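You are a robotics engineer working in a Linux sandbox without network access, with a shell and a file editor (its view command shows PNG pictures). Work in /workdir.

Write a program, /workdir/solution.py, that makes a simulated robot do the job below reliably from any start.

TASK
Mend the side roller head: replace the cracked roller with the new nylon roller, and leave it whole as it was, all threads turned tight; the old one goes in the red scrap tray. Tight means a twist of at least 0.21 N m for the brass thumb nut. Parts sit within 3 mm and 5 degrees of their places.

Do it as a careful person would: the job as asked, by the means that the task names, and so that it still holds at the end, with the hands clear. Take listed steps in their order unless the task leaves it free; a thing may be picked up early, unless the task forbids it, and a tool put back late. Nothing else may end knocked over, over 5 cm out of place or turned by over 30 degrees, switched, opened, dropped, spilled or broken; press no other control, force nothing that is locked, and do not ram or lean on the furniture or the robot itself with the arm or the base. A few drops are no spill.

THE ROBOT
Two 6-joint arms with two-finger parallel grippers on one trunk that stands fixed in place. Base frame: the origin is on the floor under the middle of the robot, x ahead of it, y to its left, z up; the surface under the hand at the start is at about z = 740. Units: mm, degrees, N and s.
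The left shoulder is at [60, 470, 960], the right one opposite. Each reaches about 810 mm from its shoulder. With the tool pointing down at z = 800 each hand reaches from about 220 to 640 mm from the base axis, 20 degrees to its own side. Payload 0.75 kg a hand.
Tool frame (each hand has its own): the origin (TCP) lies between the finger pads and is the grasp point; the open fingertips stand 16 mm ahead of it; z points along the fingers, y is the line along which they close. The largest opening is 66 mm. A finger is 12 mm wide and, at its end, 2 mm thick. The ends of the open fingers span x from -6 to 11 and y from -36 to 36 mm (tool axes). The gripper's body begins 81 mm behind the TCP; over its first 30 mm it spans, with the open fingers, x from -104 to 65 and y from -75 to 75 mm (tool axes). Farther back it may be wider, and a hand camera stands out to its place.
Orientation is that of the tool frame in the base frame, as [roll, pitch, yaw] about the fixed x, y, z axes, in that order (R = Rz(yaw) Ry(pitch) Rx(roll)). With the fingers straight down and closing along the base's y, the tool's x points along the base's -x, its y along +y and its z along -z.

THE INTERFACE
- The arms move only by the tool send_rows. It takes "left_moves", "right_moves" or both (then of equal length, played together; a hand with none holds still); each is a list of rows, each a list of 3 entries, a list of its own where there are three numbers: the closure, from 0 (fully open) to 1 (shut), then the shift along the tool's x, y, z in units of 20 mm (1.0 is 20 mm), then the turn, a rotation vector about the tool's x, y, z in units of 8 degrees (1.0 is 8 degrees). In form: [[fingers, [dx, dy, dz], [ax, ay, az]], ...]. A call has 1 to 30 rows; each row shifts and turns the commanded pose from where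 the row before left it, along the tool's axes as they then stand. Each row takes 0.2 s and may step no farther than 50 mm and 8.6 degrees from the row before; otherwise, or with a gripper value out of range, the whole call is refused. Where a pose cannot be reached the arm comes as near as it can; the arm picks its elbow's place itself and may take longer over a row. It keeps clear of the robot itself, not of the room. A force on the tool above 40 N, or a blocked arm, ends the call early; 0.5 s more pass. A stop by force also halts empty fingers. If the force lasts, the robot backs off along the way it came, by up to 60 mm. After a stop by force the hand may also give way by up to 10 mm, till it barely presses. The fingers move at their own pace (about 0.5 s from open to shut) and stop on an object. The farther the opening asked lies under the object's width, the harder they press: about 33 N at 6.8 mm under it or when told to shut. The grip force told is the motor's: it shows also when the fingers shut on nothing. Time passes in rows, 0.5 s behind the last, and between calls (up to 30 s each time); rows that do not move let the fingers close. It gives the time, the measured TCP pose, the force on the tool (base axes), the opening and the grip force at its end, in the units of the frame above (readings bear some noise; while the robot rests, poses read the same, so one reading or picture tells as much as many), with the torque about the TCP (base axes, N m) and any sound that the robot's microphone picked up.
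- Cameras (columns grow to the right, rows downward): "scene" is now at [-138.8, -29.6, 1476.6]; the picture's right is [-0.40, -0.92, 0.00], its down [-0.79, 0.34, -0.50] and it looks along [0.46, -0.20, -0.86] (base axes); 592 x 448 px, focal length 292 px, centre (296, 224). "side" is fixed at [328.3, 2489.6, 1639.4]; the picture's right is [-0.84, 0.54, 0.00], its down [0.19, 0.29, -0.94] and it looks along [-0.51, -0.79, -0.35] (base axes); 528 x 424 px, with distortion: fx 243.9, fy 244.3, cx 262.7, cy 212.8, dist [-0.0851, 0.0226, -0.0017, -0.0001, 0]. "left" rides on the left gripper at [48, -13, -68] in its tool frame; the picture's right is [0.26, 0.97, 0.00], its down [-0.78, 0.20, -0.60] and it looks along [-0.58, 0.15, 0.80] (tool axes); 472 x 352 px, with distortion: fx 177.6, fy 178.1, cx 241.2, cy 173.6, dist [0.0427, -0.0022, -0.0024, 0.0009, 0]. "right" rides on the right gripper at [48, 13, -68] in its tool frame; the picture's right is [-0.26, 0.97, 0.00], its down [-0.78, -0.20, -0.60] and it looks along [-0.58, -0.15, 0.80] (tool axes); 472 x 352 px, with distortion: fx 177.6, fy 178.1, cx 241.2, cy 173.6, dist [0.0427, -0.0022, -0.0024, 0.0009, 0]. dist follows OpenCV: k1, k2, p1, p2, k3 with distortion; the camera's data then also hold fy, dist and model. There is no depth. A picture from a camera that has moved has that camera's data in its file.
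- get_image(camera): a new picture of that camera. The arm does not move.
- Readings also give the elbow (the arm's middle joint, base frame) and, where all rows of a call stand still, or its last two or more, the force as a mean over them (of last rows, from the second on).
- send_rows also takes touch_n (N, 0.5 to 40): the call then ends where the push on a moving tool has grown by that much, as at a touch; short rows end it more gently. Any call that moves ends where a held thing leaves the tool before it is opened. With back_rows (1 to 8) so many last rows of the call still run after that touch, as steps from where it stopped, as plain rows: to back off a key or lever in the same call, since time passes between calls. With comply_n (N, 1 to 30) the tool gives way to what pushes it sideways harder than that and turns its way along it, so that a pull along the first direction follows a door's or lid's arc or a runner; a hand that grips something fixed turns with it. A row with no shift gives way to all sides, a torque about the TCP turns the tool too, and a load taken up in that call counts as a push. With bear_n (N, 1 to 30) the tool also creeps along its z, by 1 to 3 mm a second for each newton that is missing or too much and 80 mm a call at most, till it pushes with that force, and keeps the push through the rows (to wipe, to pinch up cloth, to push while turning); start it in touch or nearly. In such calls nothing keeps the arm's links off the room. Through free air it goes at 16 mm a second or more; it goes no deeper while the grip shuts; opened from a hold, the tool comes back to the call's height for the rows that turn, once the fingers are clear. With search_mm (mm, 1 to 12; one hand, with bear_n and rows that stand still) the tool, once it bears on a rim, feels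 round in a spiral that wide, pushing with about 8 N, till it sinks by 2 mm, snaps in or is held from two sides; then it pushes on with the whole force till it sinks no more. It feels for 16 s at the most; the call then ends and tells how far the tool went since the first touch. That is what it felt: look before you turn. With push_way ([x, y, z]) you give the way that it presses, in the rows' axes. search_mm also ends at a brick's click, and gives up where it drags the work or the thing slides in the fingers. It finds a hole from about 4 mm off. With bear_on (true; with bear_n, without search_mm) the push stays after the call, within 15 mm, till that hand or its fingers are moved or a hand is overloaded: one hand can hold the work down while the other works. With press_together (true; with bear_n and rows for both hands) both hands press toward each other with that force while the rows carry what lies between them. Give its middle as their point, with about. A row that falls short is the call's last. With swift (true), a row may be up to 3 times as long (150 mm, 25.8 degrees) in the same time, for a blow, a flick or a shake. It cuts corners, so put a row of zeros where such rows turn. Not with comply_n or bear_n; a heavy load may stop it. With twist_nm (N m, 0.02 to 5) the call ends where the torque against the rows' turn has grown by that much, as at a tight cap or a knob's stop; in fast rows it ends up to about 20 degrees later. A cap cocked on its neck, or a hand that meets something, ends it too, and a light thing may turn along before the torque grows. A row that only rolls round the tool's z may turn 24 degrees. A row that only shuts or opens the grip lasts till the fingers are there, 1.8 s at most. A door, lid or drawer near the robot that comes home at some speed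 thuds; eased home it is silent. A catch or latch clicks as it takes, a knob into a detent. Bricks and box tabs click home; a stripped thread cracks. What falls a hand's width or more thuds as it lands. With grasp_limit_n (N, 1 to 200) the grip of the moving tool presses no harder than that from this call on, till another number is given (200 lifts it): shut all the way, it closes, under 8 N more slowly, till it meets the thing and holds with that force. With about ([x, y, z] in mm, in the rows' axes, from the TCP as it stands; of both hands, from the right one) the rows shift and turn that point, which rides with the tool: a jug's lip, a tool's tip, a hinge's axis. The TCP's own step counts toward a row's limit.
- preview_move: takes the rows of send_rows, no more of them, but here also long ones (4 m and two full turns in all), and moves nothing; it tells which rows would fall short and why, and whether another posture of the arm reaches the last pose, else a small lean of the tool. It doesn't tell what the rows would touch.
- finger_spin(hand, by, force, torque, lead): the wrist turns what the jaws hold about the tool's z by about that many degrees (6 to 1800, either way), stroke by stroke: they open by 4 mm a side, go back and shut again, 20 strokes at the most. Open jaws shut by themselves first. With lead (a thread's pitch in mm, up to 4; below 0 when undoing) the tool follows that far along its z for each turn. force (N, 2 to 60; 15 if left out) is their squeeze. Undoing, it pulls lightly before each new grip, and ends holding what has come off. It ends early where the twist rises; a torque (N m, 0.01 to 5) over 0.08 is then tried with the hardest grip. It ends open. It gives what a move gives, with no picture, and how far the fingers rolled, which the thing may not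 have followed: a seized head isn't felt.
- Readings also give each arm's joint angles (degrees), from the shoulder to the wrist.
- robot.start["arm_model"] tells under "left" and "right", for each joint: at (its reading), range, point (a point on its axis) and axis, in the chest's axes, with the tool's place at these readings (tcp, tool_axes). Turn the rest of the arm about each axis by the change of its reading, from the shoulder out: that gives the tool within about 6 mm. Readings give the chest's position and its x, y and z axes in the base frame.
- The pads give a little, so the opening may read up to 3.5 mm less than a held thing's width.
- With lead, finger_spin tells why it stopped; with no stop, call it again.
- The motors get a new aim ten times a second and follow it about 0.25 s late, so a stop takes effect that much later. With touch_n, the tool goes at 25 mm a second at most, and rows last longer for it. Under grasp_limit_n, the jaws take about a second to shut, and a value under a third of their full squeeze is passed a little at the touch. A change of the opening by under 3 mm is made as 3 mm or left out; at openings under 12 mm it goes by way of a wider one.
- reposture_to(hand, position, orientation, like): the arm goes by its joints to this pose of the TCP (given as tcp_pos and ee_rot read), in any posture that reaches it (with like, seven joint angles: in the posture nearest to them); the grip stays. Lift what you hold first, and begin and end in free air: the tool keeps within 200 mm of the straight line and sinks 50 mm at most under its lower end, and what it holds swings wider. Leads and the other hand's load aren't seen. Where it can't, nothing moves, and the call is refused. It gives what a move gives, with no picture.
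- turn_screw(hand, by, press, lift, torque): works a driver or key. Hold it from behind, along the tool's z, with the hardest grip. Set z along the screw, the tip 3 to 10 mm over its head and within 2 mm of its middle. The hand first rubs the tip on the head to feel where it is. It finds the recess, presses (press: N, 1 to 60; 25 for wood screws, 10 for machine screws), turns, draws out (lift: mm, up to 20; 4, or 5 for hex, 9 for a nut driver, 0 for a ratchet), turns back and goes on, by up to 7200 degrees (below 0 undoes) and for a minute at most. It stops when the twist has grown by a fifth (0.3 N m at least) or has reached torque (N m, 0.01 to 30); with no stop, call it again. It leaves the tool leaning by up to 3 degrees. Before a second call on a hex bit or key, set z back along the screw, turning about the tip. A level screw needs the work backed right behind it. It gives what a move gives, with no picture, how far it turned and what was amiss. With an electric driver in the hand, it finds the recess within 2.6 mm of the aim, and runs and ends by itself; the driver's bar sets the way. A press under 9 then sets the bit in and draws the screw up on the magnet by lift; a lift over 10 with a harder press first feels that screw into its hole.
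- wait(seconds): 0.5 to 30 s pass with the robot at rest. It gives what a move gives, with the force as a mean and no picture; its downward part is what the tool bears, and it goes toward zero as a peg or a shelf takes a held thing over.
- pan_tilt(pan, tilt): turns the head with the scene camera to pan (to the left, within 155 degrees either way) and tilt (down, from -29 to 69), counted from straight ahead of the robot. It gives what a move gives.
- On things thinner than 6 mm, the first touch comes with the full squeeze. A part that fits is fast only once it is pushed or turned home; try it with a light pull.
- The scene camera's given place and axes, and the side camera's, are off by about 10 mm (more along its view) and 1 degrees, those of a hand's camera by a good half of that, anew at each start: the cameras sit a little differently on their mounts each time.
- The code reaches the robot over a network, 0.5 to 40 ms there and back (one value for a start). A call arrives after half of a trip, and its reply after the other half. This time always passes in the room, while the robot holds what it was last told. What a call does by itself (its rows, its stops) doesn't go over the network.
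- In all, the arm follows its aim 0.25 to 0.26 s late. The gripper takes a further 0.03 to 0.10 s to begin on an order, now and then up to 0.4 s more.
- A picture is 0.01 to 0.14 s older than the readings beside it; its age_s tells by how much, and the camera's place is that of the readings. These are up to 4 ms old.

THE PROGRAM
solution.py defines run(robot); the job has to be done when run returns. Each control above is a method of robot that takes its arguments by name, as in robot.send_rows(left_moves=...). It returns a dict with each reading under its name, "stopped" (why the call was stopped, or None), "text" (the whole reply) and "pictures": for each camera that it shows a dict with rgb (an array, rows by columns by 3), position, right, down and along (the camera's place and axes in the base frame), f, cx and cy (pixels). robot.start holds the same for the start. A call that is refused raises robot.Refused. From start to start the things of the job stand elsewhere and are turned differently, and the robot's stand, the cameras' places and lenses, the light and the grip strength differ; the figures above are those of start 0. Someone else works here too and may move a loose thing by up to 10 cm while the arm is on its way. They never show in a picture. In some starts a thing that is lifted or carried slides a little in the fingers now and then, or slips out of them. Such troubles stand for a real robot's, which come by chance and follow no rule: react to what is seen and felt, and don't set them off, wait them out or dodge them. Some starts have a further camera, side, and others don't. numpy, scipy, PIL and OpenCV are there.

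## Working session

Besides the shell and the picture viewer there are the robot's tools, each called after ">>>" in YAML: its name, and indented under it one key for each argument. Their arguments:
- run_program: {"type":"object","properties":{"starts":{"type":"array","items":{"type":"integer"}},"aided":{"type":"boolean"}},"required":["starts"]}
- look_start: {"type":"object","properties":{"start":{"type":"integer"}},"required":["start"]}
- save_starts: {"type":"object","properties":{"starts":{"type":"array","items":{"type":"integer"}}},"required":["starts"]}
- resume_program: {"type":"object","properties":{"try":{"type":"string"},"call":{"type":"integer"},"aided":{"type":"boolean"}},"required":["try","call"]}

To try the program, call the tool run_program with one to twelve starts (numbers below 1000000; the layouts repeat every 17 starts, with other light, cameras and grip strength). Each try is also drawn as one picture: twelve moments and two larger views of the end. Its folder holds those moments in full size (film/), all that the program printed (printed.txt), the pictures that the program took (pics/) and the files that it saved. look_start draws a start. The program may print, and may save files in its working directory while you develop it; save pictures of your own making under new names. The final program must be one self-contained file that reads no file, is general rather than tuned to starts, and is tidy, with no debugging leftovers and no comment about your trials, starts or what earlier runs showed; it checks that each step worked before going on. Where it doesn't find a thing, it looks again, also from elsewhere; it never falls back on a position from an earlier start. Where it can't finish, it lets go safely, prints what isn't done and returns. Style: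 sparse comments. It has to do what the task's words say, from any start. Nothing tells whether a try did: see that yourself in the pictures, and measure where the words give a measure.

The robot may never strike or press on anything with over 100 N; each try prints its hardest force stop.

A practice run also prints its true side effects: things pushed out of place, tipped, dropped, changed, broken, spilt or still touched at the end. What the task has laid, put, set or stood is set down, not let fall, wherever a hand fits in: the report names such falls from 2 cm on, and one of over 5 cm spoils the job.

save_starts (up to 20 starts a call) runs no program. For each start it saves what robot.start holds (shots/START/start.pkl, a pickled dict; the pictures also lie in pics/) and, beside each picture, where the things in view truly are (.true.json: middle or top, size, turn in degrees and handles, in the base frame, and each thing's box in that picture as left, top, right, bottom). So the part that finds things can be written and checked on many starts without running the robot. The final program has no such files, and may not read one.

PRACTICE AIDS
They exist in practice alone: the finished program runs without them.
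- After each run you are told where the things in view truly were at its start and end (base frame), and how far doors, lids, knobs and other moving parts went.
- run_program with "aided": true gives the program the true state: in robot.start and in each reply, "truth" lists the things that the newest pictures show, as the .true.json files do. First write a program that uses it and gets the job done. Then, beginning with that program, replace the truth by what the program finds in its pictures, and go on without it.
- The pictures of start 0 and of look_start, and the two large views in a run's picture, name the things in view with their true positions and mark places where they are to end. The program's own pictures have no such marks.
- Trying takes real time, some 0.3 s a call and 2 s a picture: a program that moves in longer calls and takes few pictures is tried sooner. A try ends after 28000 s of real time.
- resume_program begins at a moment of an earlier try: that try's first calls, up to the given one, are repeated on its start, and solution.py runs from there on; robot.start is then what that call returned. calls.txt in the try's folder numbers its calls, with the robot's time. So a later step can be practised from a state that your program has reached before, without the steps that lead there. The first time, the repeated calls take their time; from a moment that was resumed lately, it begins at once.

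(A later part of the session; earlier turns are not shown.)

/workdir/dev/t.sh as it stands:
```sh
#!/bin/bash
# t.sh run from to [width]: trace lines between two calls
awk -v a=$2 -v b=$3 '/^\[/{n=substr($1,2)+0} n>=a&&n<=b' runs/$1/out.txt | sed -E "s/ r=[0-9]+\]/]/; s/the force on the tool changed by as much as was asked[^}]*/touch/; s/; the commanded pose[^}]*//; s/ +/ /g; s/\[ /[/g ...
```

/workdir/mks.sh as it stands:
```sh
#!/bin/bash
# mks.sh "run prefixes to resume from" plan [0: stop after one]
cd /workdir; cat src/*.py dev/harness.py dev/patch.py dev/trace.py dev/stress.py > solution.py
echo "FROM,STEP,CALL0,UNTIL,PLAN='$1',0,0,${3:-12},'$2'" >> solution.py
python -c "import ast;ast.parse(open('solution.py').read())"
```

```bash
cd /workdir && sed -n 1,500p src/d_job.py
```

```text
# ---------------------------------------------------------------- parts

PITCH = 1.25
THREAD_TOP = 112.
TIGHT, FIRM = .29, .38
OVER_HEAD, OVER_BENCH = 134., 50.
LEANS, ROLLS = range(-39, 46, 6), range(-12, 13, 6)
HEAD = Box((-28, -113, 0), (28, 113, 121))
FOOT = Box((-42, -150, 0), (42, 150, 16))
LEAFLET = Box((0, -400, 0), (200, 400, 300))
BACK = 115.
PLATFORM = Box((-300, -700, 50), (190, 700, 92))
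TRAY_WALLS = ([Box((x, -70, 0), (x + 3, 70, 30)) for x in (-60, 57)]
              + [Box((-60, y, 0), (60, y + 3, 30)) for y in (-70, 67)])
AIMS = [(-170, -350), (-170, -150), (-160, 50), (-160, 230), (-100, 400), (20, -420), (40, -200), (50, 0), (50, 200)]


def brass(r, g, b):
    return (r > 1.9 * b) & (g > 1.45 * b) & (g > .58 * r) & (r > 1.1 * g)


def red(r, g, b):
    return (r > 1.9 * g) & (r > 1.9 * b) & (g < 1.4 * b)


def golden(r, g, b):
    return (g > 1.4 * b) & (r < 1.8 * g)


def yellowed(r, g, b):
    return (g > 1.15 * b) & (r < 1.6 * g)


def grey(r, g, b):
    return (r < 1.3 * b) & (b < 1.3 * r)


def dark(r, g, b):
    return (r < 1.3 * b) & (b < 1.65 * r) & (g < 1.15)


def white(r, g, b):
    return grey(r, g, b) & (g > 1.08)


def gripper(width):
    """Points on the hull of the fingers, between them, on the gripper's body and the camera, in the tool frame."""
    fingers = [(x, side * min(width / 2 + 2 + .43 * back, 75), 16 - back) for back in range(0, 100, 12)
               for side in (-1, 1) for x in (-2 - .37 * back, 3, 8 + .2 * back)]
    gape = [(3, y, 16) for y in np.linspace(-width / 2, width / 2, 9)]
    body = np.mgrid[-104:66:13, -75:76:15, -111:-80:30].reshape(3, -1).T
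    camera = np.mgrid[35:66:15, -36:37:12, -55:-54].reshape(3, -1).T
    return np.vstack([fingers, gape, body, camera])


class Part:
    """A part with its seat, the top of its post and its present pose.

    Standing, it is gripped with the fingertips `tips` above its foot, where it is `width` wide. Fallen over, it
    is gripped at the height `belt` and tilts by one of `sides`. `looks` tests its colour against the bench's."""

    def __init__(self, name, shape, seat, rim, looks, tips, width, belt, sides):
        self.name, self.shape, self.seat, self.rim, self.looks = name, shape, seat, rim, looks
        self.tips, self.width, self.belt, self.sides = tips, width, belt, sides
        self.pose, self.on_head, self.misses = seat, True, []
        self.opening = min(2 * shape.hi[1] + 20, 66)

    def grasp(self, lean):
        return shift(z=self.tips + 6) @ pointing(lean) @ shift(z=-10)

    def hold_for(self, pose, along, yaw, lean):
        """The tool's pose for shoving the part."""
        x, y, z = middle(self.shape, pose @ shift(along))
        return shift(x, y, max(z - 3, 11)) @ yawed(yaw) @ pointing(lean) @ shift(z=-10)

    def hull(self):
        return np.vstack([circle(self.shape.hi[0], height)[0][::3] for height in (0, self.shape.hi[2])])

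    def worth_a_look(self, poses):
        """The first few poses, but for those where the part has been looked for in vain twice."""
        return [pose for pose in poses if sum(apart(pose, miss) < 20 for miss in self.misses) < 2][:3]

    def ways_to_lie(self):
        on_side = [yawed(yaw) @ lying(self.shape, side) for side in self.sides for yaw in range(0, 360, 30)]
        return [shift(), lying(self.shape, 180)] + on_side

    def ways_to_lean(self):
        """Attitudes against an edge of the head's base."""
        return [yawed(yaw) @ lying(self.shape, angle) for angle in (26, 154) for yaw in range(0, 360, 90)]

    def settled(self, pose):
        """The pose split into an upright frame on the ground and the nearest attitude in which the part rests."""
        angle = min((0, *self.sides, 180), key=lambda angle: abs(angle - tilt(pose)))
        attitude = lying(self.shape, angle)
        centre = middle(self.shape, pose) - middle(self.shape, attitude)
        return shift(*centre) @ yawed(bearing(pose[:, 2 if angle in self.sides else 0])), attitude

    def axis(self, pose):
        """The level direction across which the jaws have to close; None if any will do."""
        return bearing(pose[:, 2]) if 30 < tilt(pose) < 150 else None

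    def on_edge(self, pose):
        return False

    def least_tilt(self, held):
        """The tilt nearest to upright at which the part can be set down from this grip and will not fall back."""
        angle = np.clip(lean_in(held), LEANS[0], LEANS[-1]) - lean_in(held)
        if abs(angle) < 28:
            return angle
        return np.sign(angle) * (max(abs(angle), *self.sides) if abs(angle) < 108 else 180)


class Bar(Part):
    """A long part that is gripped across its width."""

    def hull(self):
        x, y, z = self.shape.hi
        return np.array([(a, b, c) for a in np.linspace(-x, x, 12) for b in (-y, y) for c in (0, z)])

    def settled(self, pose):
        return shift(*middle(self.shape, pose - shift())) @ yawed(self.axis(pose)), shift()

    def axis(self, pose):
        return bearing(pose[:, 0])

    def on_edge(self, pose):
        return abs(pose[2, 1]) > .25


def thumb_nut(name, y):
    return Part(name, NUT, shift(0, y, 105), POSTS[y], golden, tips=4, width=29, belt=10.5, sides=(35, 90))


def tie_bar():
    seat = shift(z=93) @ yawed(-90)
    return Bar('tie bar', BAR, seat, max(POSTS.values()), grey, tips=4, width=28, belt=10, sides=(180,))


def steel_roller(y):
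    return Part('steel roller', STEEL, shift(0, y, 64), POSTS[y], dark, tips=8, width=45.5, belt=22, sides=(77,))


def nylon_roller(y):
    return Part('nylon roller', NYLON, shift(0, y, 24), POSTS[y], white, tips=27, width=42, belt=7, sides=(107,))


class Strokes:
    """Turns a nut stroke by stroke, with the fingertips at a steady height over the tie bar.

    A nearly upright hand just rolls. One that has to lean swings about the post, in short strokes.
    Angles count clockwise from the middle of a stroke."""

    def __init__(self, arm, nut):
        self.arm, self.nut = arm, nut
        pose = arm.facing(nut.seat[:3, 3] + (9 - nut.tips) * UP)
        lean = arm.lean_for(nut, pose, pose[2, 3] + 5)
        self.rolls = lean <= 6
        self.grasp = pose @ nut.grasp(lean if self.rolls else arm.lean_for(nut, pose @ yawed(45), pose[2, 3] + 5))
        self.axis, self.half = (self.grasp[:3, 2], 160) if self.rolls else (-UP, 45)

    def pose(self, angle):
        return turn_about(apply(self.grasp, [0, 0, 10]), self.axis * angle) @ self.grasp

    def angle(self):
        return gap(self.grasp, self.arm.pose())[3:] @ self.axis

    def swing(self, start, end, pace=24, press=0., arch=0., **options):
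        """Set the fingers, then turn the hand between two angles. True if stopped early."""
        if self.rolls:
            n = int(abs(end - start) / pace) + 1
            return self.arm.rows([STILL] + [np.array([0, 0, press, 0, 0, end - start]) / n] * n, **options)
        poses = [shift(z=arch * np.sin(np.pi * t ** .7) - press * t) @ self.pose(start + (end - start) * t)
                 for t in np.linspace(0, 1, int(abs(end - start) / 7.5) + 2)]
        return self.arm.follow(poses[1:], origin=poses[0], first=[STILL], **options)

    def swing_open(self, angle):
        """A leaning hand sags as the arm draws in, so it goes back in an arch."""
        self.arm.closure, start = 1 - 42 / 66, self.angle()
        if self.swing(start, angle, arch=abs(angle - start) / 13, twist_nm=.2):
            raise Failed(f'the fingers have caught on something beside the {self.nut.name}')
        self.centre(angle)

    def centre(self, angle):
        for allowed in (2, 4, 4):
            miss = self.arm.miss(self.pose(angle)) * [1, 1, 1, 0]
            if np.linalg.norm(miss) > allowed:
                self.arm.trim(.6 * miss)

    def stroke(self, start, end, **options):
        """Go back to the start with open fingers and turn the nut to the end. True if stopped early."""
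        arm, nut = self.arm, self.nut
        self.swing_open(start)
        arm.closure = 1 - 18 / 66
        if self.swing(start, end, **options):
            arm.grip(42)
            self.centre(self.angle())
            return True
        if not arm.holds(nut):
            raise Failed(f'the fingers find no hold on the {nut.name}')
        height = np.clip(nut.pose[2, 3] + (start - end) / 360 * PITCH, nut.seat[2, 3], THREAD_TOP)
        nut.pose = shift(z=height - nut.seat[2, 3]) @ nut.seat
        return False

    def undo(self, turns):
        """Ends in the middle of a stroke, with the nut gripped."""
        for _ in range(int(np.ceil((360 * turns - self.half) / (2 * self.half)))):
            self.stroke(self.half, -self.half)
        self.stroke(self.half, 0)

    def run_down(self):
        """Turn the nut until it binds: the first turn with a light push, the last ones slowly."""
        for turned in range(0, 9 * 360, 2 * self.half):
            pace = 24 if self.nut.pose[2, 3] > self.nut.seat[2, 3] + 2.5 else 8
            if self.stroke(-self.half, self.half, pace=pace, press=2 * (turned < 360), twist_nm=.15):
                return

    def tighten(self):
        """Turn on in small steps until the nut is firm, and let go. Gives the twist that it has taken."""
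        self.stroke(-30, -22)
        felt = [0]
        while len(felt) < 15 and felt[-1] < FIRM:
            self.arm.rows([np.r_[0, 0, 0, -4 * self.arm.pose()[2, :3]], STILL])
            felt.append(self.arm.twist_felt())
        self.swing_open(0)
        return max(felt)


# ---------------------------------------------------------------- the job

class Job:
    def __init__(self, robot):
        self.robot = robot
        self.arms = self.left, self.right = Arm(robot, 'left'), Arm(robot, 'right')
        self.nuts = [thumb_nut('right thumb nut', min(POSTS)), thumb_nut('left thumb nut', max(POSTS))]
        self.bar = tie_bar()
        self.steels, self.nylons = [steel_roller(y) for y in POSTS], [nylon_roller(y) for y in POSTS]
        self.parts = self.nylons + self.steels + [self.bar] + self.nuts
        self.tray = self.active = None

    # ---- seeing

    def head_bodies(self, but=None):
        return [(BASE, shift())] + AXLES + [(p.shape, p.pose) for p in self.parts if p.on_head and p is not but]

    def platform(self, arm):
        return PLATFORM, inv(arm.head) @ shift(z=BENCH_Z)

    def loose_parts(self, arm, but=None):
        return [p for p in self.parts if not p.on_head and p not in (but, arm.load)]

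    def loose_bodies(self, arm, but=None):
        return [(p.shape, p.pose) for p in self.loose_parts(arm, but)] + [self.platform(arm)]

    def covers(self, arm, T, part=None):
        """What may hide the part, or else the head, in a picture that has the head at pose T."""
        bodies = self.loose_bodies(arm, part) + (self.head_bodies(part) if part else [])
        held = [(arm.load.shape, inv(arm.mount) @ arm.held)] if arm.load else []
        return held + [(shape, T @ pose) for shape, pose in bodies]

    def share_hidden(self, arm, tool, part, pose):
        T = inv(tool @ arm.mount)
        return covered(apply(T @ pose, part.hull()), self.covers(arm, T, part)).mean()

    def observe(self, arm):
        """Take a picture; measure the held part and correct the arm's model from what shows of the head."""
        view = arm.look()
        if arm.load:
            self.measure_load(arm, view)
        T, A = arm.expect(view)
        for slide, cov in ((0, arm.cov), (14, arm.cov + PLAY)):
            fit = Fit(view, T, A @ cov @ A.T, self.head_bodies(), self.covers(arm, T), slide)
            view.anchored = bool(fit.quality > .6 and fit.count > (120 if slide else 60) and fit.surprise < 7)
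            if view.anchored:
                arm.cov = cov
                arm.learn(fit.x, fit.cov, A)
                break
        view.T = inv(arm.camera(view))
        return view

    def look_for(self, arm, part):
        """Take a picture, follow other parts that have been nudged, and blank out the edges of all else."""
        view = self.observe(arm)
        for other in self.loose_parts(arm, part) * view.anchored:
            evidence, pose = self.fit_part(arm, view, other, other.pose, 18)
            if evidence > 200 and apart(pose, other.pose) > 5:
                other.pose = pose
        view.hide_edges(outline(view, view.T, self.head_bodies(part) + self.loose_bodies(arm, part))[1])
        return view

    def measure_load(self, arm, view):
        """Look for the held part where it was, then where it may have slid or tipped to."""
        yaw = .5 if arm.load.shape is BAR else .01
        slid = [twist([0, 0, z, roll, 0, 0]) @ arm.held for z in (0, 10) for roll in (0, -25, 25)]
        for guesses, slide, cov in (([arm.held], 0, spread(1.5, 1, 1.5, 2, 4, yaw)),
                                    (slid, 24, spread(5, 2, 5, 6, 10, yaw))):
            fit = max((Fit(view, inv(arm.mount) @ guess, cov, [(arm.load.shape, shift())], slide=slide)
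                       for guess in guesses), key=lambda fit: fit.quality)
            if fit.quality > .55:
                arm.held = arm.mount @ fit.T
                return

    def calibrate(self, arm):
        """Measure where the hand camera really sits."""
        for x, y, enough in ((380, 250, .8), (330, 330, .7), (420, 200, .6)):
            self.travel(arm, arm.vantage([x, y * np.sign(arm.shoulder()[1]), 0], 260, 10))
            views = []
            for width in (18, 66):
                arm.grip(width)
                views.append(arm.look())
            arm.mount, quality = find_mount(views, arm.given)
            if quality > enough:
                return
        raise Failed(f'the {arm.side} camera does not make out its fingers')

    def find_head(self, arm, aims):
        """Look for two brass nuts at the right distance with the head's outline under them."""
        for aim in aims:
            self.travel(arm, arm.vantage([*aim, 60], 280, 28))
            view = arm.look()
            T, eye = inv(arm.camera(view)), arm.camera(view)[:3, 3]
            nuts = [view.on_plane(T, blob.mean(0), 118) for blob in view.blobs(brass, 25)[:8]]
            for p, q in combinations(nuts, 2):
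                row = (q - p) * np.sign(q[1] - p[1])
                if not 130 < np.linalg.norm(row) < 220:
                    continue
                centre = eye + ((p + q) / 2 - eye) * 170 / np.linalg.norm(row)
                fit = Fit(view, T @ shift(*centre) @ yawed(bearing(row) - 90), spread(5, 5, 8, 3, 3, 3),
                          [(shape, shift(z=-118) @ pose) for shape, pose in self.head_bodies()],
                          reaches=(8, 6, 4, 3, 2, 2))
                if fit.quality > .55:
                    arm.anchor(view, fit.T @ shift(z=-118))
                    self.travel(arm, arm.vantage([0, 0, 60], 200, 25))
                    view = self.observe(arm)
                    if view.anchored:
                        return view
                    raise Failed(f'the {arm.side} camera has lost sight of the head')
        raise Failed('the roller head is not to be seen')

    def find_cracked(self, view):
        """The post whose nylon roller has yellowed."""
        yellow = []
        for roller in self.nylons:
            uv = outline(view, view.T @ roller.seat, [(NYLON, shift())], self.covers(self.right, view.T, roller))[1]
            r, g, b = np.median(view.colours((uv + uv.mean(0)) / 2), 0) if len(uv) > 10 else np.ones(3)
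            yellow.append((r + g) / (2 * b))
        if max(yellow) < 1.2 * np.median(yellow):
            raise Failed('none of the rollers looks cracked')
        return int(np.argmax(yellow))

    def find_tray(self, arm):
        aims = [(0, -230), (0, -380), (-130, -300), (0, 230), (-180, 0)]
        aims = aims if self.tray is None else [self.tray[:2, 3]] + aims
        for _ in range(8):
            self.travel(arm, arm.vantage([*aims.pop(0), 0], 230, 20))
            view = self.observe(arm)
            for blob in view.blobs(red, 400)[:2]:
                centre, sides, angle = cv2.minAreaRect(view.on_plane(view.T, blob, 22)[:, :2].astype(np.float32))
                if 105 < min(sides) < 150 and 125 < max(sides) < 175:
                    self.tray = shift(*centre) @ yawed(angle + 90 * (sides[0] > sides[1]))
                    return
                if 50 < min(sides) and max(sides) < 200 and np.hypot(*centre) < 500:
                    aims.insert(0, np.array(centre) + 25 * unit(centre - arm.shoulder()[:2]))
            if not aims:
                break
        raise Failed('the scrap tray is not to be seen')

    def colours_around(self, arm, view, place):
        points = apply(view.T @ place, np.vstack([circle(r, 0)[0] for r in (15, 30, 45)]))
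        uv = view.pixels(points)
        return view.colours(uv[view.shows(uv) & ~covered(points, self.covers(arm, view.T))]) + 5

    def fit_part(self, arm, view, part, guess, slide):
        """How strongly the loose part shows near the guess, and its pose there.

        Toward the leaflet and the other things on the bench, the fit has to be better. The bar counts for more
        with each hole that shows, and for less on edge, where its thin side fits any single line."""
        ground, covers = part.settled(guess)[0], self.covers(arm, view.T, part)
        rocks = (12 if part.on_edge(guess) else .3, 8) if part.shape is BAR else (2, 2)
        cov = spread(5, 5, 5, *rocks, .01 if part.axis(guess) is None else 8)
        bodies = [(part.shape, inv(ground) @ guess)]
        fit = Fit(view, view.T @ ground, cov, bodies, covers, slide)
        least = .68 if guess[0, 3] > BACK or guess[1, 3] > 350 else .6 if tilt(guess) < 45 else .45
        if (fit.quality < least or fit.count < (.25 if part.shape is BAR else .4) * len(silhouette(fit.T, bodies))
                or part.looks(*tints(view, fit.uv).T).mean() < .3):
            return 0, guess
        pose = inv(view.T) @ fit.T @ inv(ground) @ guess
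        holes = view.holes_seen(view.T @ pose, covers) if part.shape is BAR else []
        ground, attitude = part.settled(pose)
        if abs(tilt(attitude) - tilt(pose)) < 4:
            pose = ground @ attitude
        if sum(holes) < len(holes) / 2 or not self.may_lie(arm, part, pose):
            return 0, guess
        return fit.evidence * (1 + sum(holes)) / (2 if part.on_edge(guess) else 1), pose

    def may_lie(self, arm, part, pose):
        """Whether the part would rest on something there, within the work area and not inside another thing."""
        hull = apply(pose, part.hull())
        others = [(BASE, shift())] + [(p.shape, p.pose) for p in self.parts if p is not part]
        free = clearance([middle(part.shape, pose)], others) > min(part.shape.hi[1:]) / 5
        raised = hull[hull[:, 2] > hull[:, 2].mean() - 25]
        rests = part.settled(pose)[0][2, 3] < 14 or pose[0, 3] < 80 and self.room(arm, raised, part) < 14
        return free and rests and hull[:, 2].min() > -14 and (pose[:2, 3] < (260, 460)).all()

    def fit_any_way(self, arm, view, part, guess, slide):
        """As fit_part, but the part may turn out to lie in another way than guessed."""
        if part.shape is BAR:
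            others = [(pose, 0) for pose in self.bar_poses(arm, view) if apart(pose, guess) < 130]
        else:
            ground = part.settled(guess)[0]
            others = [(ground @ way, slide) for way in part.ways_to_lie()]
            if BASE.distance(ground[None, :3, 3])[0] < part.shape.hi[0]:
                others += [(shift(*ground[:3, 3]) @ way, slide) for way in part.ways_to_lean()]
        return max((self.fit_part(arm, view, part, *start) for start in [(guess, slide)] + others),
                   key=lambda fit: fit[0])

    def spot(self, arm, part, guess, fit):
        """Take a picture from close by. True if the part shows near the guess."""
        evidence, pose = fit(arm, self.look_for(arm, part), part, guess, 18)
        if evidence > 200:
            part.pose = pose
        else:
            part.misses.append(guess)
        return evidence > 200

    def bar_poses(self, arm, view):
        """Poses for the bar that lay its holes on dark specks: flat, on edge, leaning or on top of the head."""
        slopes = [(14 + 1.3 * abs(rise), rise) for rise in range(-60, 61, 12)]
        covers = self.covers(arm, view.T, self.bar)
        for height, rise in slopes + list(product((105, 120), (-24, -12, 0, 12, 24))):
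            a, b = (view.on_plane(view.T, view.specks, z) for z in (height, height + rise))
            for i, j in np.argwhere((abs(np.linalg.norm(a[:, None] - b, axis=2) - 85) < 5) & (a[:, :1] < 200)):
                x = unit(b[j] - a[i])
                y = unit(np.cross(UP, x))
                for roll in range(-90, 91, 30) if height < 20 else (0,):
                    pose = frame(np.c_[x, y, np.cross(x, y)] @ rot([roll, 0, 0]), a[i]) @ shift(z=-12)
                    if view.holes_seen(view.T @ pose, covers).sum() > 1 and self.may_lie(arm, self.bar, pose):
                        yield pose

    def sightings(self, arm, part):
        """Take a picture from afar. Gives the poses where the part seems to lie, on the bench or on the head."""
        view = self.look_for(arm, part)
        if part.shape is BAR:
            fits = [self.fit_part(arm, view, part, pose, 0) for pose in self.bar_poses(arm, view)]
        else:
            places = [shift(x, y) for x in range(-300, 251, 50) for y in range(-600, 451, 50)]
            places += [shift(0, y, z) for y in range(-100, 101, 50) for z in (16, 64, 105)]
            nodes = [place @ way for place in places for way in part.ways_to_lie() if apart(place, inv(view.T)) < 380]
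            fits = [self.fit_any_way(arm, view, part, guess, 6)
                    for guess in sweep(view, view.T, part.shape, nodes, self.covers(arm, view.T, part))]
        return distinct(part.shape, [fit for fit in fits if fit[0] > 200])

    def viewpoint(self, arm, part, pose):
        """A hand, this one if it can, and its pose for a close, slanting and open view of the part."""
        point, near = middle(part.shape, pose), 140 if part.shape is BAR else 85
        ways = product(self.arms, (near, near + 50, near + 120), (20, 10, 0, -20, -35), range(-120, 121, 20))
        ways = sorted(ways, key=lambda way: 60 * (way[0] is not arm) + way[1] / 2 - way[2] + abs(way[3]) / 3)
        for hand, far, lean, yaw in ways:
            tool = hand.facing(point) @ yawed(yaw) @ pointing(lean) @ shift(z=-far)
            if (hand.stretch(tool) > 300 and self.room(hand, apply(tool, gripper(66))) > 20 and hand.suits(tool)
                    and self.share_hidden(hand, tool, part, pose) < .3):
                return hand, tool
        return arm, arm.vantage(point, 250, 3)

    def locate(self, arm, part):
        """Look closely at the loose part's last place, then all around, and closely at whatever may be it."""
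        last, guesses = part.pose[:2, 3], part.worth_a_look([part.pose])
        aims = sorted(AIMS, key=lambda aim: np.hypot(*aim - last + (100, 0)))
        aims.insert(0, last + 50 * unit(arm.shoulder()[:2] - last))
        while guesses or aims:
            if guesses:
                hand, tool = self.viewpoint(arm, part, guesses[0])
                self.travel(hand, tool)
                if self.spot(hand, part, guesses.pop(0), self.fit_any_way):
                    return
            else:
                point = np.r_[aims.pop(0), 0]
                hand = arm if arm.stretch(arm.facing(point) @ pointing(20)) < SPAN else self.nearer(part, shift(*point))
                self.travel(hand, hand.vantage(point, 270, 3))
                guesses = part.worth_a_look(self.sightings(hand, part))
        raise Failed(f'the {part.name} is not to be seen')

    def pose_on_post(self, arm, view, part):
        """The part's pose if it shows on its post, straight or cocked; else None."""
        straight = [shift(z=z) @ part.seat for z in np.arange(0, part.rim - part.seat[2, 3], 6)]
        cocked = [pose @ frame(rot(v)) for pose in straight[-4:] for v in 15 * circle(1, 0)[0][::4]]
        for guesses, play, lean in ((straight, .7, 1), (cocked * (part.shape is not BAR), 2, 6)):
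            cov = spread(play, play, 3, lean, lean, .5 if part.shape is BAR else .01)
            fits = [Fit(view, view.T @ guess, cov, [(part.shape, shift())], self.covers(arm, view.T, part))
                    for guess in guesses]
            for fit in sorted(fits, key=lambda fit: -fit.quality)[:1]:
                if fit.quality > .55 and apart(inv(view.T) @ fit.T, part.seat) < 2 + 2 * play:
                    return inv(view.T) @ fit.T

    def check_post(self, arm, part):
        """Look whether the part is on its post. True if it sits right down on its seat."""
        for distance, lean in ((110, 35), (150, 45)):
            self.travel(arm, arm.vantage(part.seat[:3, 3] * [1, 1, 0] + 100 * UP, distance, lean))
            pose = self.pose_on_post(arm, self.observe(arm), part)
```

```bash
cd /workdir && sed -n 500,1000p src/d_job.py
```

```text
            pose = self.pose_on_post(arm, self.observe(arm), part)
            if pose is not None:
                seated = pose[2, 3] < part.seat[2, 3] + 2.5 and tilt(pose) < 5
                part.pose, part.on_head = part.seat if seated else pose, True
                return seated
        part.on_head = False
        return False

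    # ---- planning

    def room(self, arm, points, but=None):
        """The least distance from the points to the things around. The leaflet leans back behind all the parts."""
        back = max(BACK, *(p.pose[0, 3] + 30 for p in self.parts))
        things = [(FOOT, shift()), (LEAFLET, frame(rot([0, 27, 0]), (back, 0, 0))), self.platform(arm)]
        things += [(Box((-8, -8, 0), (8, 8, top)), shift(0, y)) for y, top in POSTS.items()]
        things += [(p.shape, p.pose) for p in self.parts if p is not but] + [(wall, self.tray) for wall in TRAY_WALLS]
        return clearance(points, things)

    def turned(self, arm, part, pose):
        """An upright pose of the part, turned toward the arm as far as the part's symmetry allows."""
        ahead = arm.facing(pose[:3, 3])
        return ahead @ yawed(wrapped(bearing(pose[:, 0]) - bearing(ahead[:, 0]), 180) if part.shape is BAR else 0)

    def nearer(self, part, pose):
        return min(self.arms, key=lambda arm: arm.stretch(self.turned(arm, part, pose) @ part.grasp(0)))

    def ease(self, arm, part, grasp):
        """The room that the open hand has at a grasp; none if the arm is ill placed for it."""
        room = self.room(arm, apply(grasp, gripper(part.opening)), part)
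        return room if room and arm.suits(shift(z=20) @ grasp) else 0

    def grips(self, arm, part, pose, leans, rolls=(0,)):
        """The hand's yaws, leans and rolls that can lift a loose part; none under the platform or on edge."""
        if part.on_edge(pose) or apply(arm.head @ pose, part.hull())[:, 0].min() < PLATFORM.hi[0] + 5:
            return []
        axis, ahead = part.axis(pose), bearing(arm.shoulder() - pose[:3, 3])
        if axis is None:
            return list(product(range(-125, 126, 25), leans, [0]))
        return list(product([wrapped(axis - ahead), wrapped(axis - ahead + 180)], leans, rolls))

    def grasp_for(self, arm, part, pose, grip):
        """The tool's pose for that grip, with the fingertips clear of the ground."""
        yaw, lean, roll = grip
        point = apply(pose, [0, 0, part.tips + 6 if tilt(pose) < 30 else part.belt])
        yaw += bearing(arm.shoulder() - point)
        if part.axis(pose) is not None:
            yaw += wrapped(part.axis(pose) - yaw, 180)
        grasp = shift(*point) @ yawed(yaw) @ frame(rot([roll, 0, 0])) @ pointing(lean) @ shift(z=-10)
        tips = apply(grasp, list(product((-2, 8), (-part.opening / 2, part.opening / 2), [16])))
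        return shift(z=max(part.settled(pose)[0][2, 3] + 1 - tips[:, 2].min(), 0)) @ grasp

    def tilt_after(self, arm, part, pose, grip):
        return abs(part.least_tilt(inv(self.grasp_for(arm, part, pose, grip)) @ pose))

    def plain_grip(self, arm, part, pose, least=0):
        """A grip with which this hand can go on to fit the part; None if it has to be moved or stood up first."""
        grips = sorted(self.grips(arm, part, pose, range(least, least + 17, 2)), key=lambda g: g[1] + abs(g[0]) / 5)
        return next((grip for margin in (12, 6) for grip in grips
                     if tilt(pose) < 6 and self.ease(arm, part, self.grasp_for(arm, part, pose, grip)) > margin), None)

    def any_grip(self, part, user):
        """The hand and grip that bring the loose part nearest to upright; None if it cannot be lifted.

        There is little room to pass the bar on, so its user had better take it."""
        pose, detour = part.pose, 60 * (part.shape is BAR)
        choices = [(arm, grip) for arm in self.arms for grip in self.grips(arm, part, pose, LEANS, ROLLS)]
        choices.sort(key=lambda c: 2 * self.tilt_after(c[0], part, pose, c[1]) + np.abs(c[1]) @ (.2, 1, 4)
                     + detour * (c[0] is not user))
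        return next(((arm, grip) for margin in (10, 5) for arm, grip in choices
                     if self.ease(arm, part, self.grasp_for(arm, part, pose, grip)) > margin), None)

    def any_hold(self, part):
        """A hand and a way to get its fingers around the part, if only askew or off its middle."""
        turns = range(0, 360, 180 if part.shape is BAR else 30)
        alongs = range(-90, 91, 30) if part.shape is BAR else (0,)
        holds = product(alongs, [(part.axis(part.pose) or 0) + turn for turn in turns], LEANS)
        holds = sorted(holds, key=lambda hold: abs(hold[0]) / 3 + abs(hold[2]))
        for margin in (10, 5, 1):
            for hold, arm in product(holds, self.arms):
                grasp = part.hold_for(part.pose, *hold)
                if self.ease(arm, part, grasp) > margin and arm.suits(grasp @ shift(z=-55)):
                    return arm, hold
        raise Failed(f'the {part.name} lies where no hand can take it')

    def crowding(self, arm, part):
        """Another loose part that stands close by this one and is easy to take away; else None."""
        hull = apply(part.pose, part.hull())
        return next((other for other in self.loose_parts(arm, part)
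                     if clearance(hull, [(other.shape, other.pose)]) < 15 and not self.in_tray(other)
                     and self.plain_grip(self.nearer(other, other.seat), other, other.pose)), None)

    def serves(self, part, place, users):
        """Whether the work can go on from that place: the users take the part there, or a hand tips it further."""
        ground, attitude = part.settled(place)
        pose = ground @ attitude
        if tilt(pose) < 1:
            return all(user.lean_for(part, self.turned(user, part, pose), 100) <= 5
                       and self.plain_grip(user, part, pose) for user in users)
        return any(self.tilt_after(arm, part, pose, grip) < tilt(pose) - 45
                   and self.ease(arm, part, self.grasp_for(arm, part, pose, grip)) > 16
                   for arm in self.arms for grip in self.grips(arm, part, pose, LEANS))

    def free_places(self, arm, part, users):
        """Poses on the bench for the held part, roomy ones first. The far right is kept for the bar.

        Where none serves, any will do that lies toward the users, or at last the one that the part came from."""
        attitude = lying(part.shape, part.least_tilt(arm.held))
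        yaws, right = ((0,), -300) if part.shape is BAR else (range(-100, 101, 25), -120)
        for first, around, margin, anywhere in ((right, 45, 18, False), (-360, 22, 8, False), (-360, 22, 8, True)):
            near = shift(-110, right if (users[0] if users and anywhere else arm) is self.right else 200)
            grid = [(shift(x, y), yaw) for x in range(-215, -79, 15) for y in range(first, 301, 20) for yaw in yaws]
            for spot, yaw in sorted(grid, key=lambda entry: apart(entry[0], near) + abs(entry[1]) / 3):
                place = self.turned(arm, part, spot @ yawed(90)) @ yawed(yaw) @ attitude
                if (self.room(arm, apply(place, part.hull()), part) > around
                        and self.ease(arm, part, place @ inv(arm.held)) > margin
                        and (anywhere or self.serves(part, place, users))):
                    yield place
        if apart(part.pose, part.seat) > 12:
            yield arm.taken_at @ arm.held

    # ---- moving

    def park(self, arm):
        side = np.sign(arm.shoulder()[1])
        self.travel(arm, arm.facing(apply(inv(arm.head), [260, 350 * side, BENCH_Z + 260])) @ pointing(0))
        self.active = None

    def travel(self, arm, goal):
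        """Go up, across and down to the goal.

        A load is carried low where nothing tall is near. The long bar leaves the head, and comes to it, crosswise."""
        if self.active not in (None, arm):
            self.park(self.active)
        self.active = arm
        hull = np.vstack([gripper(arm.width)] + ([apply(arm.held, arm.load.hull())] if arm.load else []))
        route, path = [arm.pose(), goal], []
        front, rear = sorted(route, key=lambda pose: pose[0, 3])
        if arm.load is self.bar and rear[0, 3] > -70 > front[0, 3]:
            route.insert(1, shift(y=(rear - front)[1, 3]) @ front)
        for pose in (pose for leg in zip(route, route[1:]) for pose in arm.between(*leg, 24)):
            points = apply(pose, hull)
            tall = (HEAD.distance(points * [1, 1, 0]) < 40) | (apply(arm.head, points)[:, 0] < PLATFORM.hi[0] + 10)
            rise = (np.where(tall | (not arm.load), OVER_HEAD, OVER_BENCH) - points[:, 2]).max()
            if arm.load and not path and rise > 0:
                path.append(shift(z=min(rise, 16)) @ pose)
            path.append(arm.within_reach(shift(z=rise) @ pose) if rise > 0 else pose)
        if arm.go(*path, goal):
            raise Failed(f'the {arm.side} arm has met something on its way')

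    def clasp(self, arm, part):
        """Shut the fingers on the part. False if they do not hold it."""
        arm.grip(0)
        if arm.holds(part):
            arm.take_on(part, inv(arm.pose()) @ part.pose)
        else:
            arm.grip(part.opening)
        return arm.load is part

    def let_go(self, arm, pose, on_head=False):
        part, arm.load = arm.load, None
        part.pose, part.on_head = pose, on_head
        arm.grip(part.opening)

    def rise(self, arm, height):
        arm.go(arm.within_reach(shift(z=height) @ arm.pose()), step=12)

    def reach_for(self, arm, part, grasp):
        """Bring the open fingers down around a part on the head."""
        over = max(part.rim, part.pose[2, 3] + part.shape.hi[2]) - apply(grasp, [0, 0, 16])[2]
        self.travel(arm, arm.within_reach(shift(z=over + 50) @ grasp))
        arm.grip(part.opening)
        self.observe(arm)
        arm.go(shift(z=max(over + 12, 24)) @ grasp, step=12)
        if not self.observe(arm).anchored:
            raise Failed(f'the {arm.side} camera has lost sight of the head')
        arm.go(arm.above(grasp, 20), step=8, lead=1)
        if not arm.glide(grasp):
            raise Failed(f'something is in the way of the {part.name}')

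    def draw_off(self, arm, part):
        """Lift the held part straight up off its post."""
        pose = upright(arm.pose() @ arm.held)
        clear = shift(*(part.seat - pose)[:2, 3], part.rim + 14 - pose[2, 3]) @ pose @ inv(arm.held)
        for _ in range(4):
            arm.go(clear, step=6)
            if (arm.pose() @ arm.held)[2, 3] > part.rim + 6:
                self.observe(arm)
                return
        self.let_go(arm, part.seat, True)
        raise Failed(f'the {part.name} does not come off its post')

    def take_off(self, arm, part):
        band = shift(z=part.tips + 10)
        pose = self.turned(arm, part, part.pose @ band) @ inv(band)
        lean = arm.lean_for(part, pose, part.rim + 20)
        for _ in range(3):
            self.reach_for(arm, part, pose @ part.grasp(lean))
            if self.clasp(arm, part):
                return self.draw_off(arm, part)
        raise Failed(f'the fingers find no hold on the {part.name}')

    def close_in(self, arm, part, plan, back):
        """Bring the open fingers around a loose part, from so far back. The plan gives the grasp for its pose.

        False if the part is not where it was seen, or if something is in the way."""
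        before = part.pose
        self.travel(arm, shift(*back) @ plan(before))
        arm.grip(part.opening)
        if self.share_hidden(arm, arm.pose(), part, before) > .6:
            self.observe(arm)
        elif not self.spot(arm, part, before, self.fit_part) or apart(before, part.pose) > 12:
            return False
        grasp = plan(part.pose)
        arm.go(shift(*back / 2) @ grasp, step=8, lead=1)
        arm.go(grasp, step=5, lead=1, touch_n=12)
        return arm.miss(grasp)[2] > -5

    def pick_up(self, arm, part, grip):
        """True if the loose part comes up in the fingers."""
        if not (self.close_in(arm, part, lambda pose: self.grasp_for(arm, part, pose, grip), 40 * UP)
                and self.clasp(arm, part)):
            return False
        pose = arm.pose() @ arm.held
        for _ in range(3):
            arm.go(shift(z=30) @ (upright(pose) if part.shape is BAR else pose) @ inv(arm.held), step=10)
            if (arm.pose() @ arm.held)[2, 3] > pose[2, 3] + 10:
                self.observe(arm)
                return True
        self.let_go(arm, pose)
        return False

    def shove(self, part):
        """Slide a part along the bench to where there is most room. A bar that stands on edge is pushed over."""
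        arm, hold = self.any_hold(part)
        back = -55 * part.hold_for(part.pose, *hold)[:3, 2]

        def room_after(way):
            return sum(min(self.ease(arm, part, shift(*way * far) @ arm.pose()),
                           self.room(arm, apply(part.pose, part.hull()) + way * far, part)) for far in (15, 30, 45, 60))

        def slide(ways, far):
            before = arm.pose()
            arm.go(shift(*far * max(ways, key=room_after)) @ before, step=6, lead=1, touch_n=15)
            part.pose = shift(*(arm.pose() - before)[:2, 3]) @ part.pose

        if self.close_in(arm, part, lambda pose: part.hold_for(pose, *hold), back):
            width = arm.grip(0)
            slide(circle(1, 0)[0], 60)
            arm.grip(part.opening)
            if part.shape is BAR and width < 20:
                self.rise(arm, 21 - (arm.pose() @ arm.tip())[2, 3])
                slide([arm.pose()[:3, 1], -arm.pose()[:3, 1]], 45)
        arm.go(shift(*back) @ arm.pose(), step=10)

    def lower(self, arm, pose, within=2.):
        """Lower the held part toward the pose until it bears on something; give its height over the pose."""
        height = (arm.pose() @ arm.held)[2, 3] - pose[2, 3]
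        for _ in range(6):
            touched = arm.go(shift(z=-8) @ pose @ inv(arm.held), step=4, lead=0, touch_n=4)
            before, height = height, (arm.pose() @ arm.held)[2, 3] - pose[2, 3]
            if touched and height < within or before - height < 1:
                break
        return height

    def set_down(self, arm, place, ground=None, slack=9):
        """Stand the held part at the place. False if the ground there has another colour or lies higher."""
        self.travel(arm, shift(z=45) @ place @ inv(arm.held))
        view = self.observe(arm)
        if ground and ground(*self.colours_around(arm, view, place).T).mean() < .85:
            return False
        arm.go(shift(z=6 + slack) @ place @ inv(arm.held), step=10)
        if self.lower(arm, place, 4) > slack:
            self.rise(arm, 30)
            return False
        self.let_go(arm, arm.pose() @ arm.held)
        self.rise(arm, 45)
        return True

    def put_aside(self, arm, users=()):
        """A part that touches down early at one place after another hangs lower in the fingers than thought."""
        part = arm.load
        for place in self.free_places(arm, part, users):
            if all(apart(place, other) >= 50 for other in arm.tried):
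                arm.tried.append(place)
                if self.set_down(arm, place, slack=1 + 8 * len(arm.tried)):
                    return
        raise Failed(f'there is no room on the bench for the {part.name}')

    def slip_on(self, arm, part, rest):
        """Put the held part over its post and lower it to the height where it rests."""
        seat, enough = self.turned(arm, part, part.seat), max(2, (part.rim - rest) / 10)
        rim, bottom = shift(z=part.rim - seat[2, 3]) @ seat, shift(z=rest - seat[2, 3]) @ seat
        aside = shift(y=-2 * arm.mount[1, 3] * (part.shape is BAR))
        for _ in range(4):
            self.travel(arm, arm.within_reach(shift(z=45) @ rim @ inv(arm.held) @ aside))
            self.observe(arm)
            arm.go(arm.above(rim @ inv(arm.held), 26), step=10)
            if not self.observe(arm).anchored:
                continue
            arm.glide(rim @ inv(arm.held), 4)
            height = self.lower(arm, bottom)
            for _ in range(3):
                if height < enough:
                    break
                arm.rows([STILL] * 5, bear_n=5, search_mm=3, push_way=(-arm.pose()[2, :3]).tolist())
                before, height = height, self.lower(arm, bottom)
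                if before - height < 2 or apart(arm.pose() @ arm.held, seat) > 8:
                    break
            if height < enough and apart(arm.pose() @ arm.held, seat) < 8:
                return
            self.draw_off(arm, part)
        raise Failed(f'the {part.name} does not go onto its post')

    def reach_for_nut(self, arm, nut):
        """The hand stops a little high, as it settles once the wrist turns."""
        strokes = Strokes(arm, nut)
        self.reach_for(arm, nut, shift(z=4) @ strokes.grasp)
        return strokes

    def unscrew(self, arm, nut):
        """Ends with the nut gripped and lifted to the tip of its post."""
        strokes = self.reach_for_nut(arm, nut)
        for turns in (max(THREAD_TOP - nut.pose[2, 3], 0) / PITCH + .7, 1, 1, 2, 2):
            strokes.undo(turns)
            before = arm.pose()
            arm.go(shift(z=13) @ before, step=5, touch_n=10)
            if arm.pose()[2, 3] > before[2, 3] + 2:
                return arm.take_on(nut, inv(before) @ nut.pose)
        raise Failed(f'the {nut.name} does not come off')

    def screw_down(self, arm, nut):
        """True if the nut has taken the twist."""
        strokes = self.reach_for_nut(arm, nut)
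        strokes.run_down()
        felt = strokes.tighten()
        self.rise(arm, 45)
        return felt > TIGHT

    # ---- the steps

    def make_handy(self, arm, part, least=0):
        """Find a loose part, and move it or tip it until it stands where this hand can take it. Gives that grip."""
        for _ in range(8):
            self.locate(arm, part)
            grip = self.plain_grip(arm, part, part.pose, least)
            if grip:
                return grip
            neighbour = self.crowding(arm, part)
            helper, grip = self.any_grip(part, arm) or (None, None)
            if neighbour:
                self.lay_ready(neighbour)
            elif helper is None:
                self.shove(part)
            elif self.pick_up(helper, part, grip):
                self.put_aside(helper, [arm])
        raise Failed(f'the {part.name} does not come to stand within reach')

    def take(self, arm, part, least=0):
        if part.on_head:
            return self.unscrew(arm, part) if part.shape is NUT else self.take_off(arm, part)
        if not any(self.pick_up(arm, part, self.make_handy(arm, part, least)) for _ in range(5)):
            raise Failed(f'the fingers find no hold on the {part.name}')

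    def lay_ready(self, part):
        """Get the part off the head and onto a free place where the hand that is to fit it can take it."""
        arm = self.nearer(part, part.seat)
        if not part.on_head:
            self.make_handy(arm, part)
            if self.room(arm, apply(part.pose, part.hull()), part) > 20 and not self.in_tray(part):
                return
        self.take(arm, part)
        self.put_aside(arm, [arm])

    def in_tray(self, part):
        return (abs(middle(part.shape, inv(self.tray) @ part.pose)) < (50, 60, 40)).all()

    def scrap(self, part):
        arm = self.nearer(part, part.seat)
        if not part.on_head:
            self.locate(arm, part)
            if self.in_tray(part):
                return
        self.find_tray(arm)
        self.take(arm, part)
        if not self.set_down(arm, arm.facing(self.tray[:3, 3] + 4 * UP), red):
            raise Failed('the scrap tray is not free below the hand')
        self.locate(arm, part)
        if not self.in_tray(part):
            raise Failed(f'the {part.name} is not in the scrap tray')

    def fit_on(self, part):
        arm = self.nearer(part, part.seat)
        rest = THREAD_TOP if part.shape is NUT else part.seat[2, 3]
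        if not part.on_head or part.pose[2, 3] > rest + 2.5 or tilt(part.pose) > 5:
            self.take(arm, part, arm.lean_for(part, self.turned(arm, part, part.seat), part.rim + 26))
            self.slip_on(arm, part, rest)
            self.let_go(arm, shift(z=rest - part.seat[2, 3]) @ part.seat, True)
            self.rise(arm, part.rim + 45 - rest - part.tips)
        tight = part.shape is not NUT or self.screw_down(arm, part)
        if not self.check_post(arm, part):
            if part.shape is NUT and part.on_head and tight:
                self.unscrew(arm, part)
            raise Failed(f'the {part.name} does not sit on its seat')
        if not tight:
            raise Failed(f'the {part.name} is not tight')

    def survey(self):
        self.calibrate(self.left)
        self.calibrate(self.right)
        view = self.find_head(self.right, [(470, -80), (470, -200), (450, 50), (380, -120), (560, -120), (470, -320)])
        post = self.find_cracked(view)
        self.old, self.new, self.steel = self.nylons[post], nylon_roller(list(POSTS)[post]), self.steels[post]
        self.old.name, self.old.looks = 'cracked roller', yellowed
        self.new.name, self.new.on_head, self.new.pose = 'new nylon roller', False, shift(-100, 200)
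        self.find_tray(self.right)
        self.left.head = self.right.head
        self.find_head(self.left, [(0, 0), (0, -70), (-50, 40), (50, -20)])
        self.parts.append(self.new)

    def steps(self):
        right_nut, left_nut = self.nuts
        return [('lay the new roller ready', self.lay_ready, self.new),
                ('take off the left thumb nut', self.lay_ready, left_nut),
                ('take off the right thumb nut', self.lay_ready, right_nut),
                ('take off the tie bar', self.lay_ready, self.bar),
                ('take off the steel roller', self.lay_ready, self.steel),
                ('put the cracked roller in the scrap tray', self.scrap, self.old),
                ('fit the new roller', self.fit_on, self.new),
                ('refit the steel roller', self.fit_on, self.steel),
                ('refit the tie bar', self.fit_on, self.bar),
                ('refit and tighten the right thumb nut', self.fit_on, right_nut),
                ('refit and tighten the left thumb nut', self.fit_on, left_nut)]

    # ---- troubles

    def free_hand(self):
        """Set down what the working hand still holds, or note where it lost it, and bring the hand clear.

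        Low on a post the fingers may have shut on the post itself, so there they do not pull."""
        arm = self.active
        if arm is None:
            return
        part, arm.load = arm.load, None
        arm.rows([STILL] * 3)
        if part:
            pose = arm.pose() @ arm.held
            if arm.pinches():
                arm.load, arm.pinch = part, arm.width
                if apart(pose, part.seat) > 12 or pose[2, 3] > part.rim:
                    return self.put_aside(arm)
                self.lower(arm, shift(z=part.seat[2, 3] - pose[2, 3]) @ pose)
            arm.load, part.pose = None, shift(z=-pose[2, 3]) @ upright(pose)
        arm.grip(arm.width + 10)
        self.rise(arm, max(OVER_HEAD + 10 - (arm.pose() @ arm.tip())[2, 3], 5))
        arm.grip(66)

    def attempt(self, step, *parts):
        """Do a step. After a failure, look whether its part is on its post and try again."""
        trouble = None
        for _ in range(6):
            try:
                if trouble:
                    print(f'Trying again because {trouble}.')
                    self.free_hand()
                    for part in parts:
                        part.misses = []
                        if apart(part.pose, part.seat) < 40:
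                            self.check_post(self.nearer(part, part.seat), part)
                return step(*parts)
            except (Failed, self.robot.Refused) as failure:
                trouble = failure
        raise trouble

    def withdraw(self):
        self.free_hand()
        if self.active:
            self.park(self.active)


def run(robot):
    job, steps = Job(robot), None
    try:
        job.attempt(job.survey)
        steps = job.steps()
        while steps:
            job.attempt(*steps[0][1:])
            steps.pop(0)
        print('The roller is replaced and the head is whole again.')
    except (Failed, robot.Refused) as trouble:
        left = '; '.join(step[0] for step in steps) if steps else 'the whole job'
        print(f'Stopped because {trouble}. Not done: {left}.')
    try:
        job.attempt(job.withdraw)
    except (Failed, robot.Refused) as trouble:
        print(f'The hands are not clear because {trouble}.')
```

```bash
cd /workdir && cat dev/harness.py dev/stress.py dev/f.sh && ./mks.sh "069" "lrsnblrsrl" 0 && ls runs | tail -15
```

```text
# ================= development harness =================
import sys, time, pickle, traceback
np.set_printoptions(precision=2, suppress=True, linewidth=220)
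LOG = []
T0 = time.time()


class Proxy:
    def __init__(s, robot):
        s._r = robot; s.start = robot.start; s.Refused = robot.Refused; s.n = 0; s.t = robot.start.get('time_s', 0); s.truth = None
        LOG.append(('start', {}, robot.start))

    def __getattr__(s, name):
        def f(**k):
            r = getattr(s._r, name)(**k); s.n += 1; s.t = r.get('time_s', s.t); s.truth = r.get('truth') or s.truth
            LOG.append((name, k, r)); return r
        return f


def dump(view, name, uv=None, agrees=None, scale=2):
    img = cv2.resize(view.rgb, None, fx=scale, fy=scale, interpolation=cv2.INTER_CUBIC)
    if uv is not None:
        for i, (u, v) in enumerate(uv):
            ok = agrees is None or agrees[i]
            cv2.circle(img, (int(round((u + .5) * scale - .5)), int(round((v + .5) * scale - .5))), 1, (0, 255, 0) if ok else (255, 0, 0), -1)
    cv2.imwrite(name + '.jpg', img[..., ::-1])


def say(*a):
    print(f'[{ROBOT.n} t={ROBOT.t:.0f} r={time.time() - T0:.0f}]', *a, flush=True)


def wrap(robot, body):
    global ROBOT
    ROBOT = Proxy(robot); old = sys.stdout; sys.stdout = open('out.txt', 'w')
    try:
        body(ROBOT)
    except Exception:
        traceback.print_exc(file=sys.stdout); print(traceback.format_exc()[-300:], file=old)
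    finally:
        sys.stdout.flush(); sys.stdout = old
        pickle.dump(LOG, open('log.pkl', 'wb'))


# ================= drop test (practice only) =================
def drop(job,arm,part,goal,rng):
    def go(*goals,**k):
        poses=[arm.pose()]
        for g in goals: poses+=arm.between(poses[-1],g,25)[1:]
        cut=int(rng.integers(1,max(len(poses)-1,2))); axis=unit(rng.normal(size=3)*[1,part.shape is not BAR,0])*rng.uniform(0,32 if part.shape is BAR else 28)
        P=poses[:cut+3]; q=arm.q; aims=[q]
        for i,p in enumerate(P[1:],1):
            try: q=arm.joints(p@frame(rot(axis*np.clip((i-cut+4)/4,0,1))),q)
            except Failed: pass
            aims.append(q)
        rows=arm.steps(aims); n=len(arm.steps(aims[:cut+1]))
        moves=[[arm.closure if i<n else 0.,(d[:3]/20).tolist(),(d[3:]/8).tolist()] for i,d in enumerate(rows)]+[[0.,[0,0,0],[0,0,0]]]*2
        for i in range(0,len(moves),30): arm.note(ROBOT.send_rows(**{arm.side+'_moves':moves[i:i+30]}))
        arm.closure=0.; say('DROPPED',part.name,'from',short(P[cut]@arm.held),'tilt',axis.round())
        raise Failed('test drop')
    arm.go=go
    try: job.travel(arm,goal)
    finally: del arm.go
def stress(robot):
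    job,broken=pick_checkpoint(robot) if FROM and robot.start['time_s']>0 else (Job(robot),False)
    if STEP==0: save(job,0); job.attempt(loud(job,job.survey,0))
    rng=np.random.default_rng()
    for i,(name,step,part) in enumerate(job.steps()[:5],1):
        if i>=STEP: save(job,i); say('=====',name); job.attempt(loud(job,step,i),part)
    lost=set(); todo=[{'b':job.bar,'s':job.steel,'n':job.new,'r':job.nuts[0],'l':job.nuts[1]}[c] for c in PLAN]
    for i,part in enumerate(todo,20):
        if i<STEP or part in lost: continue
        arm=job.nearer(part,part.seat); n0=[ROBOT.n]; first=[1]
        def step(part):
            if first and broken: first.pop(); raise Failed('resumed')
            if first:
                job.take(arm,part); first.pop(); n0[0]=ROBOT.n
                drop(job,arm,part,arm.within_reach(shift(z=30+part.rim-part.seat[2,3])@job.turned(arm,part,part.seat)@inv(arm.held)),rng)
            job.lay_ready(part)
        save(job,i)
        try: job.attempt(loud(job,step,i),part); say('RESULT ok',part.name,ROBOT.n-n0[0])
        except Failed as e:
            say('RESULT LOST',part.name,ROBOT.n-n0[0],e); lost.add(part)
            try: job.free_hand()
            except Failed: return
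        broken=False
        if UNTIL==0: break
    say('ALL DONE')
def run(robot): wrap(robot,stress)
f () 
{ 
    dev/t.sh $1 $2 $3 ${4:-150} | grep -vE "observe|checkpoint|NOTE|lower|let_go|close_in|clasp|glide" | sed -E 's/ (part|head) q[0-9].*//; s/ F\[.*//; s/steel roller/steel/; s/new nylon roller/new/'
}
065_start144
065_start145
065_start146
065_start147
065_start148
065_start149
066_start148
067_start148
068_start148
069_start81
069_start82
069_start83
069_start84
069_start86
069_start89
```

>>> resume_program:
  try: "069_start84"
  call: 346
  aided: true

```text
start 84: the program ran to its end; ended at 1492 s after 212 calls; force stops 0; side effects: none; picture: runs/070_start84/film.png
truly, at the start (base frame, mm): nylon roller middle [500.0, 15.0, 784.0], turned -90.0 degrees; steel roller middle [500.0, 15.0, 818.0], turned -90.0 degrees; nylon roller middle [541.0, 160.0, 760.0], turned 70.0 degrees; nylon roller middle [500.0, -155.0, 784.0], turned -90.0 degrees; steel roller middle [500.0, -155.0, 818.0], turned -90.0 degrees; tie bar middle [500.0, -70.0, 839.0], turned -90.0 degrees; brass thumb nut middle [500.0, 15.0, 853.0], turned -90.0 degrees; brass thumb nut middle [500.0, -155.0, 853.0], turned -90.0 degrees; cracked roller middle [500.0, -70.0, 784.0], turned -90.0 degrees; former scrap top [515.0, -345.0, 744.0], turned -90.0 degrees; hose spigot middle [483.0, 336.0, 765.0], turned -90.0 degrees; roller leaflet middle [719.0, 5.0, 873.0], turned -92.0 degrees
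truly, at the end (base frame, mm): nylon roller middle [500.0, 15.0, 784.0], turned -90.0 degrees; steel roller middle [500.0, 15.0, 818.0], turned -90.0 degrees; nylon roller middle [345.0, 52.0, 760.0], turned 75.0 degrees; steel roller middle [369.0, -129.0, 754.0], turned -3.0 degrees; nylon roller middle [500.0, -155.0, 784.0], turned -90.0 degrees; steel roller middle [500.0, -155.0, 818.0], turned -90.0 degrees; tie bar middle [390.0, -370.0, 746.0], turned -90.0 degrees; brass thumb nut middle [393.0, 131.0, 748.0], turned -113.0 degrees; cracked roller middle [500.0, -70.0, 784.0], turned -90.0 degrees; former scrap top [515.0, -345.0, 744.0], turned -90.0 degrees; red scrap tray middle [515.0, -345.0, 755.0], turned -90.0 degrees; hose spigot middle [483.0, 336.0, 765.0], turned -90.0 degrees; drain plug middle [492.0, 408.0, 765.0], turned -90.0 degrees; black thumb nut middle [560.0, 336.0, 756.0], turned 90.0 degrees; roller leaflet middle [719.0, 5.0, 873.0], turned -92.0 degrees; black thumb nut middle [560.0, 408.0, 756.0], turned 90.0 degrees
```

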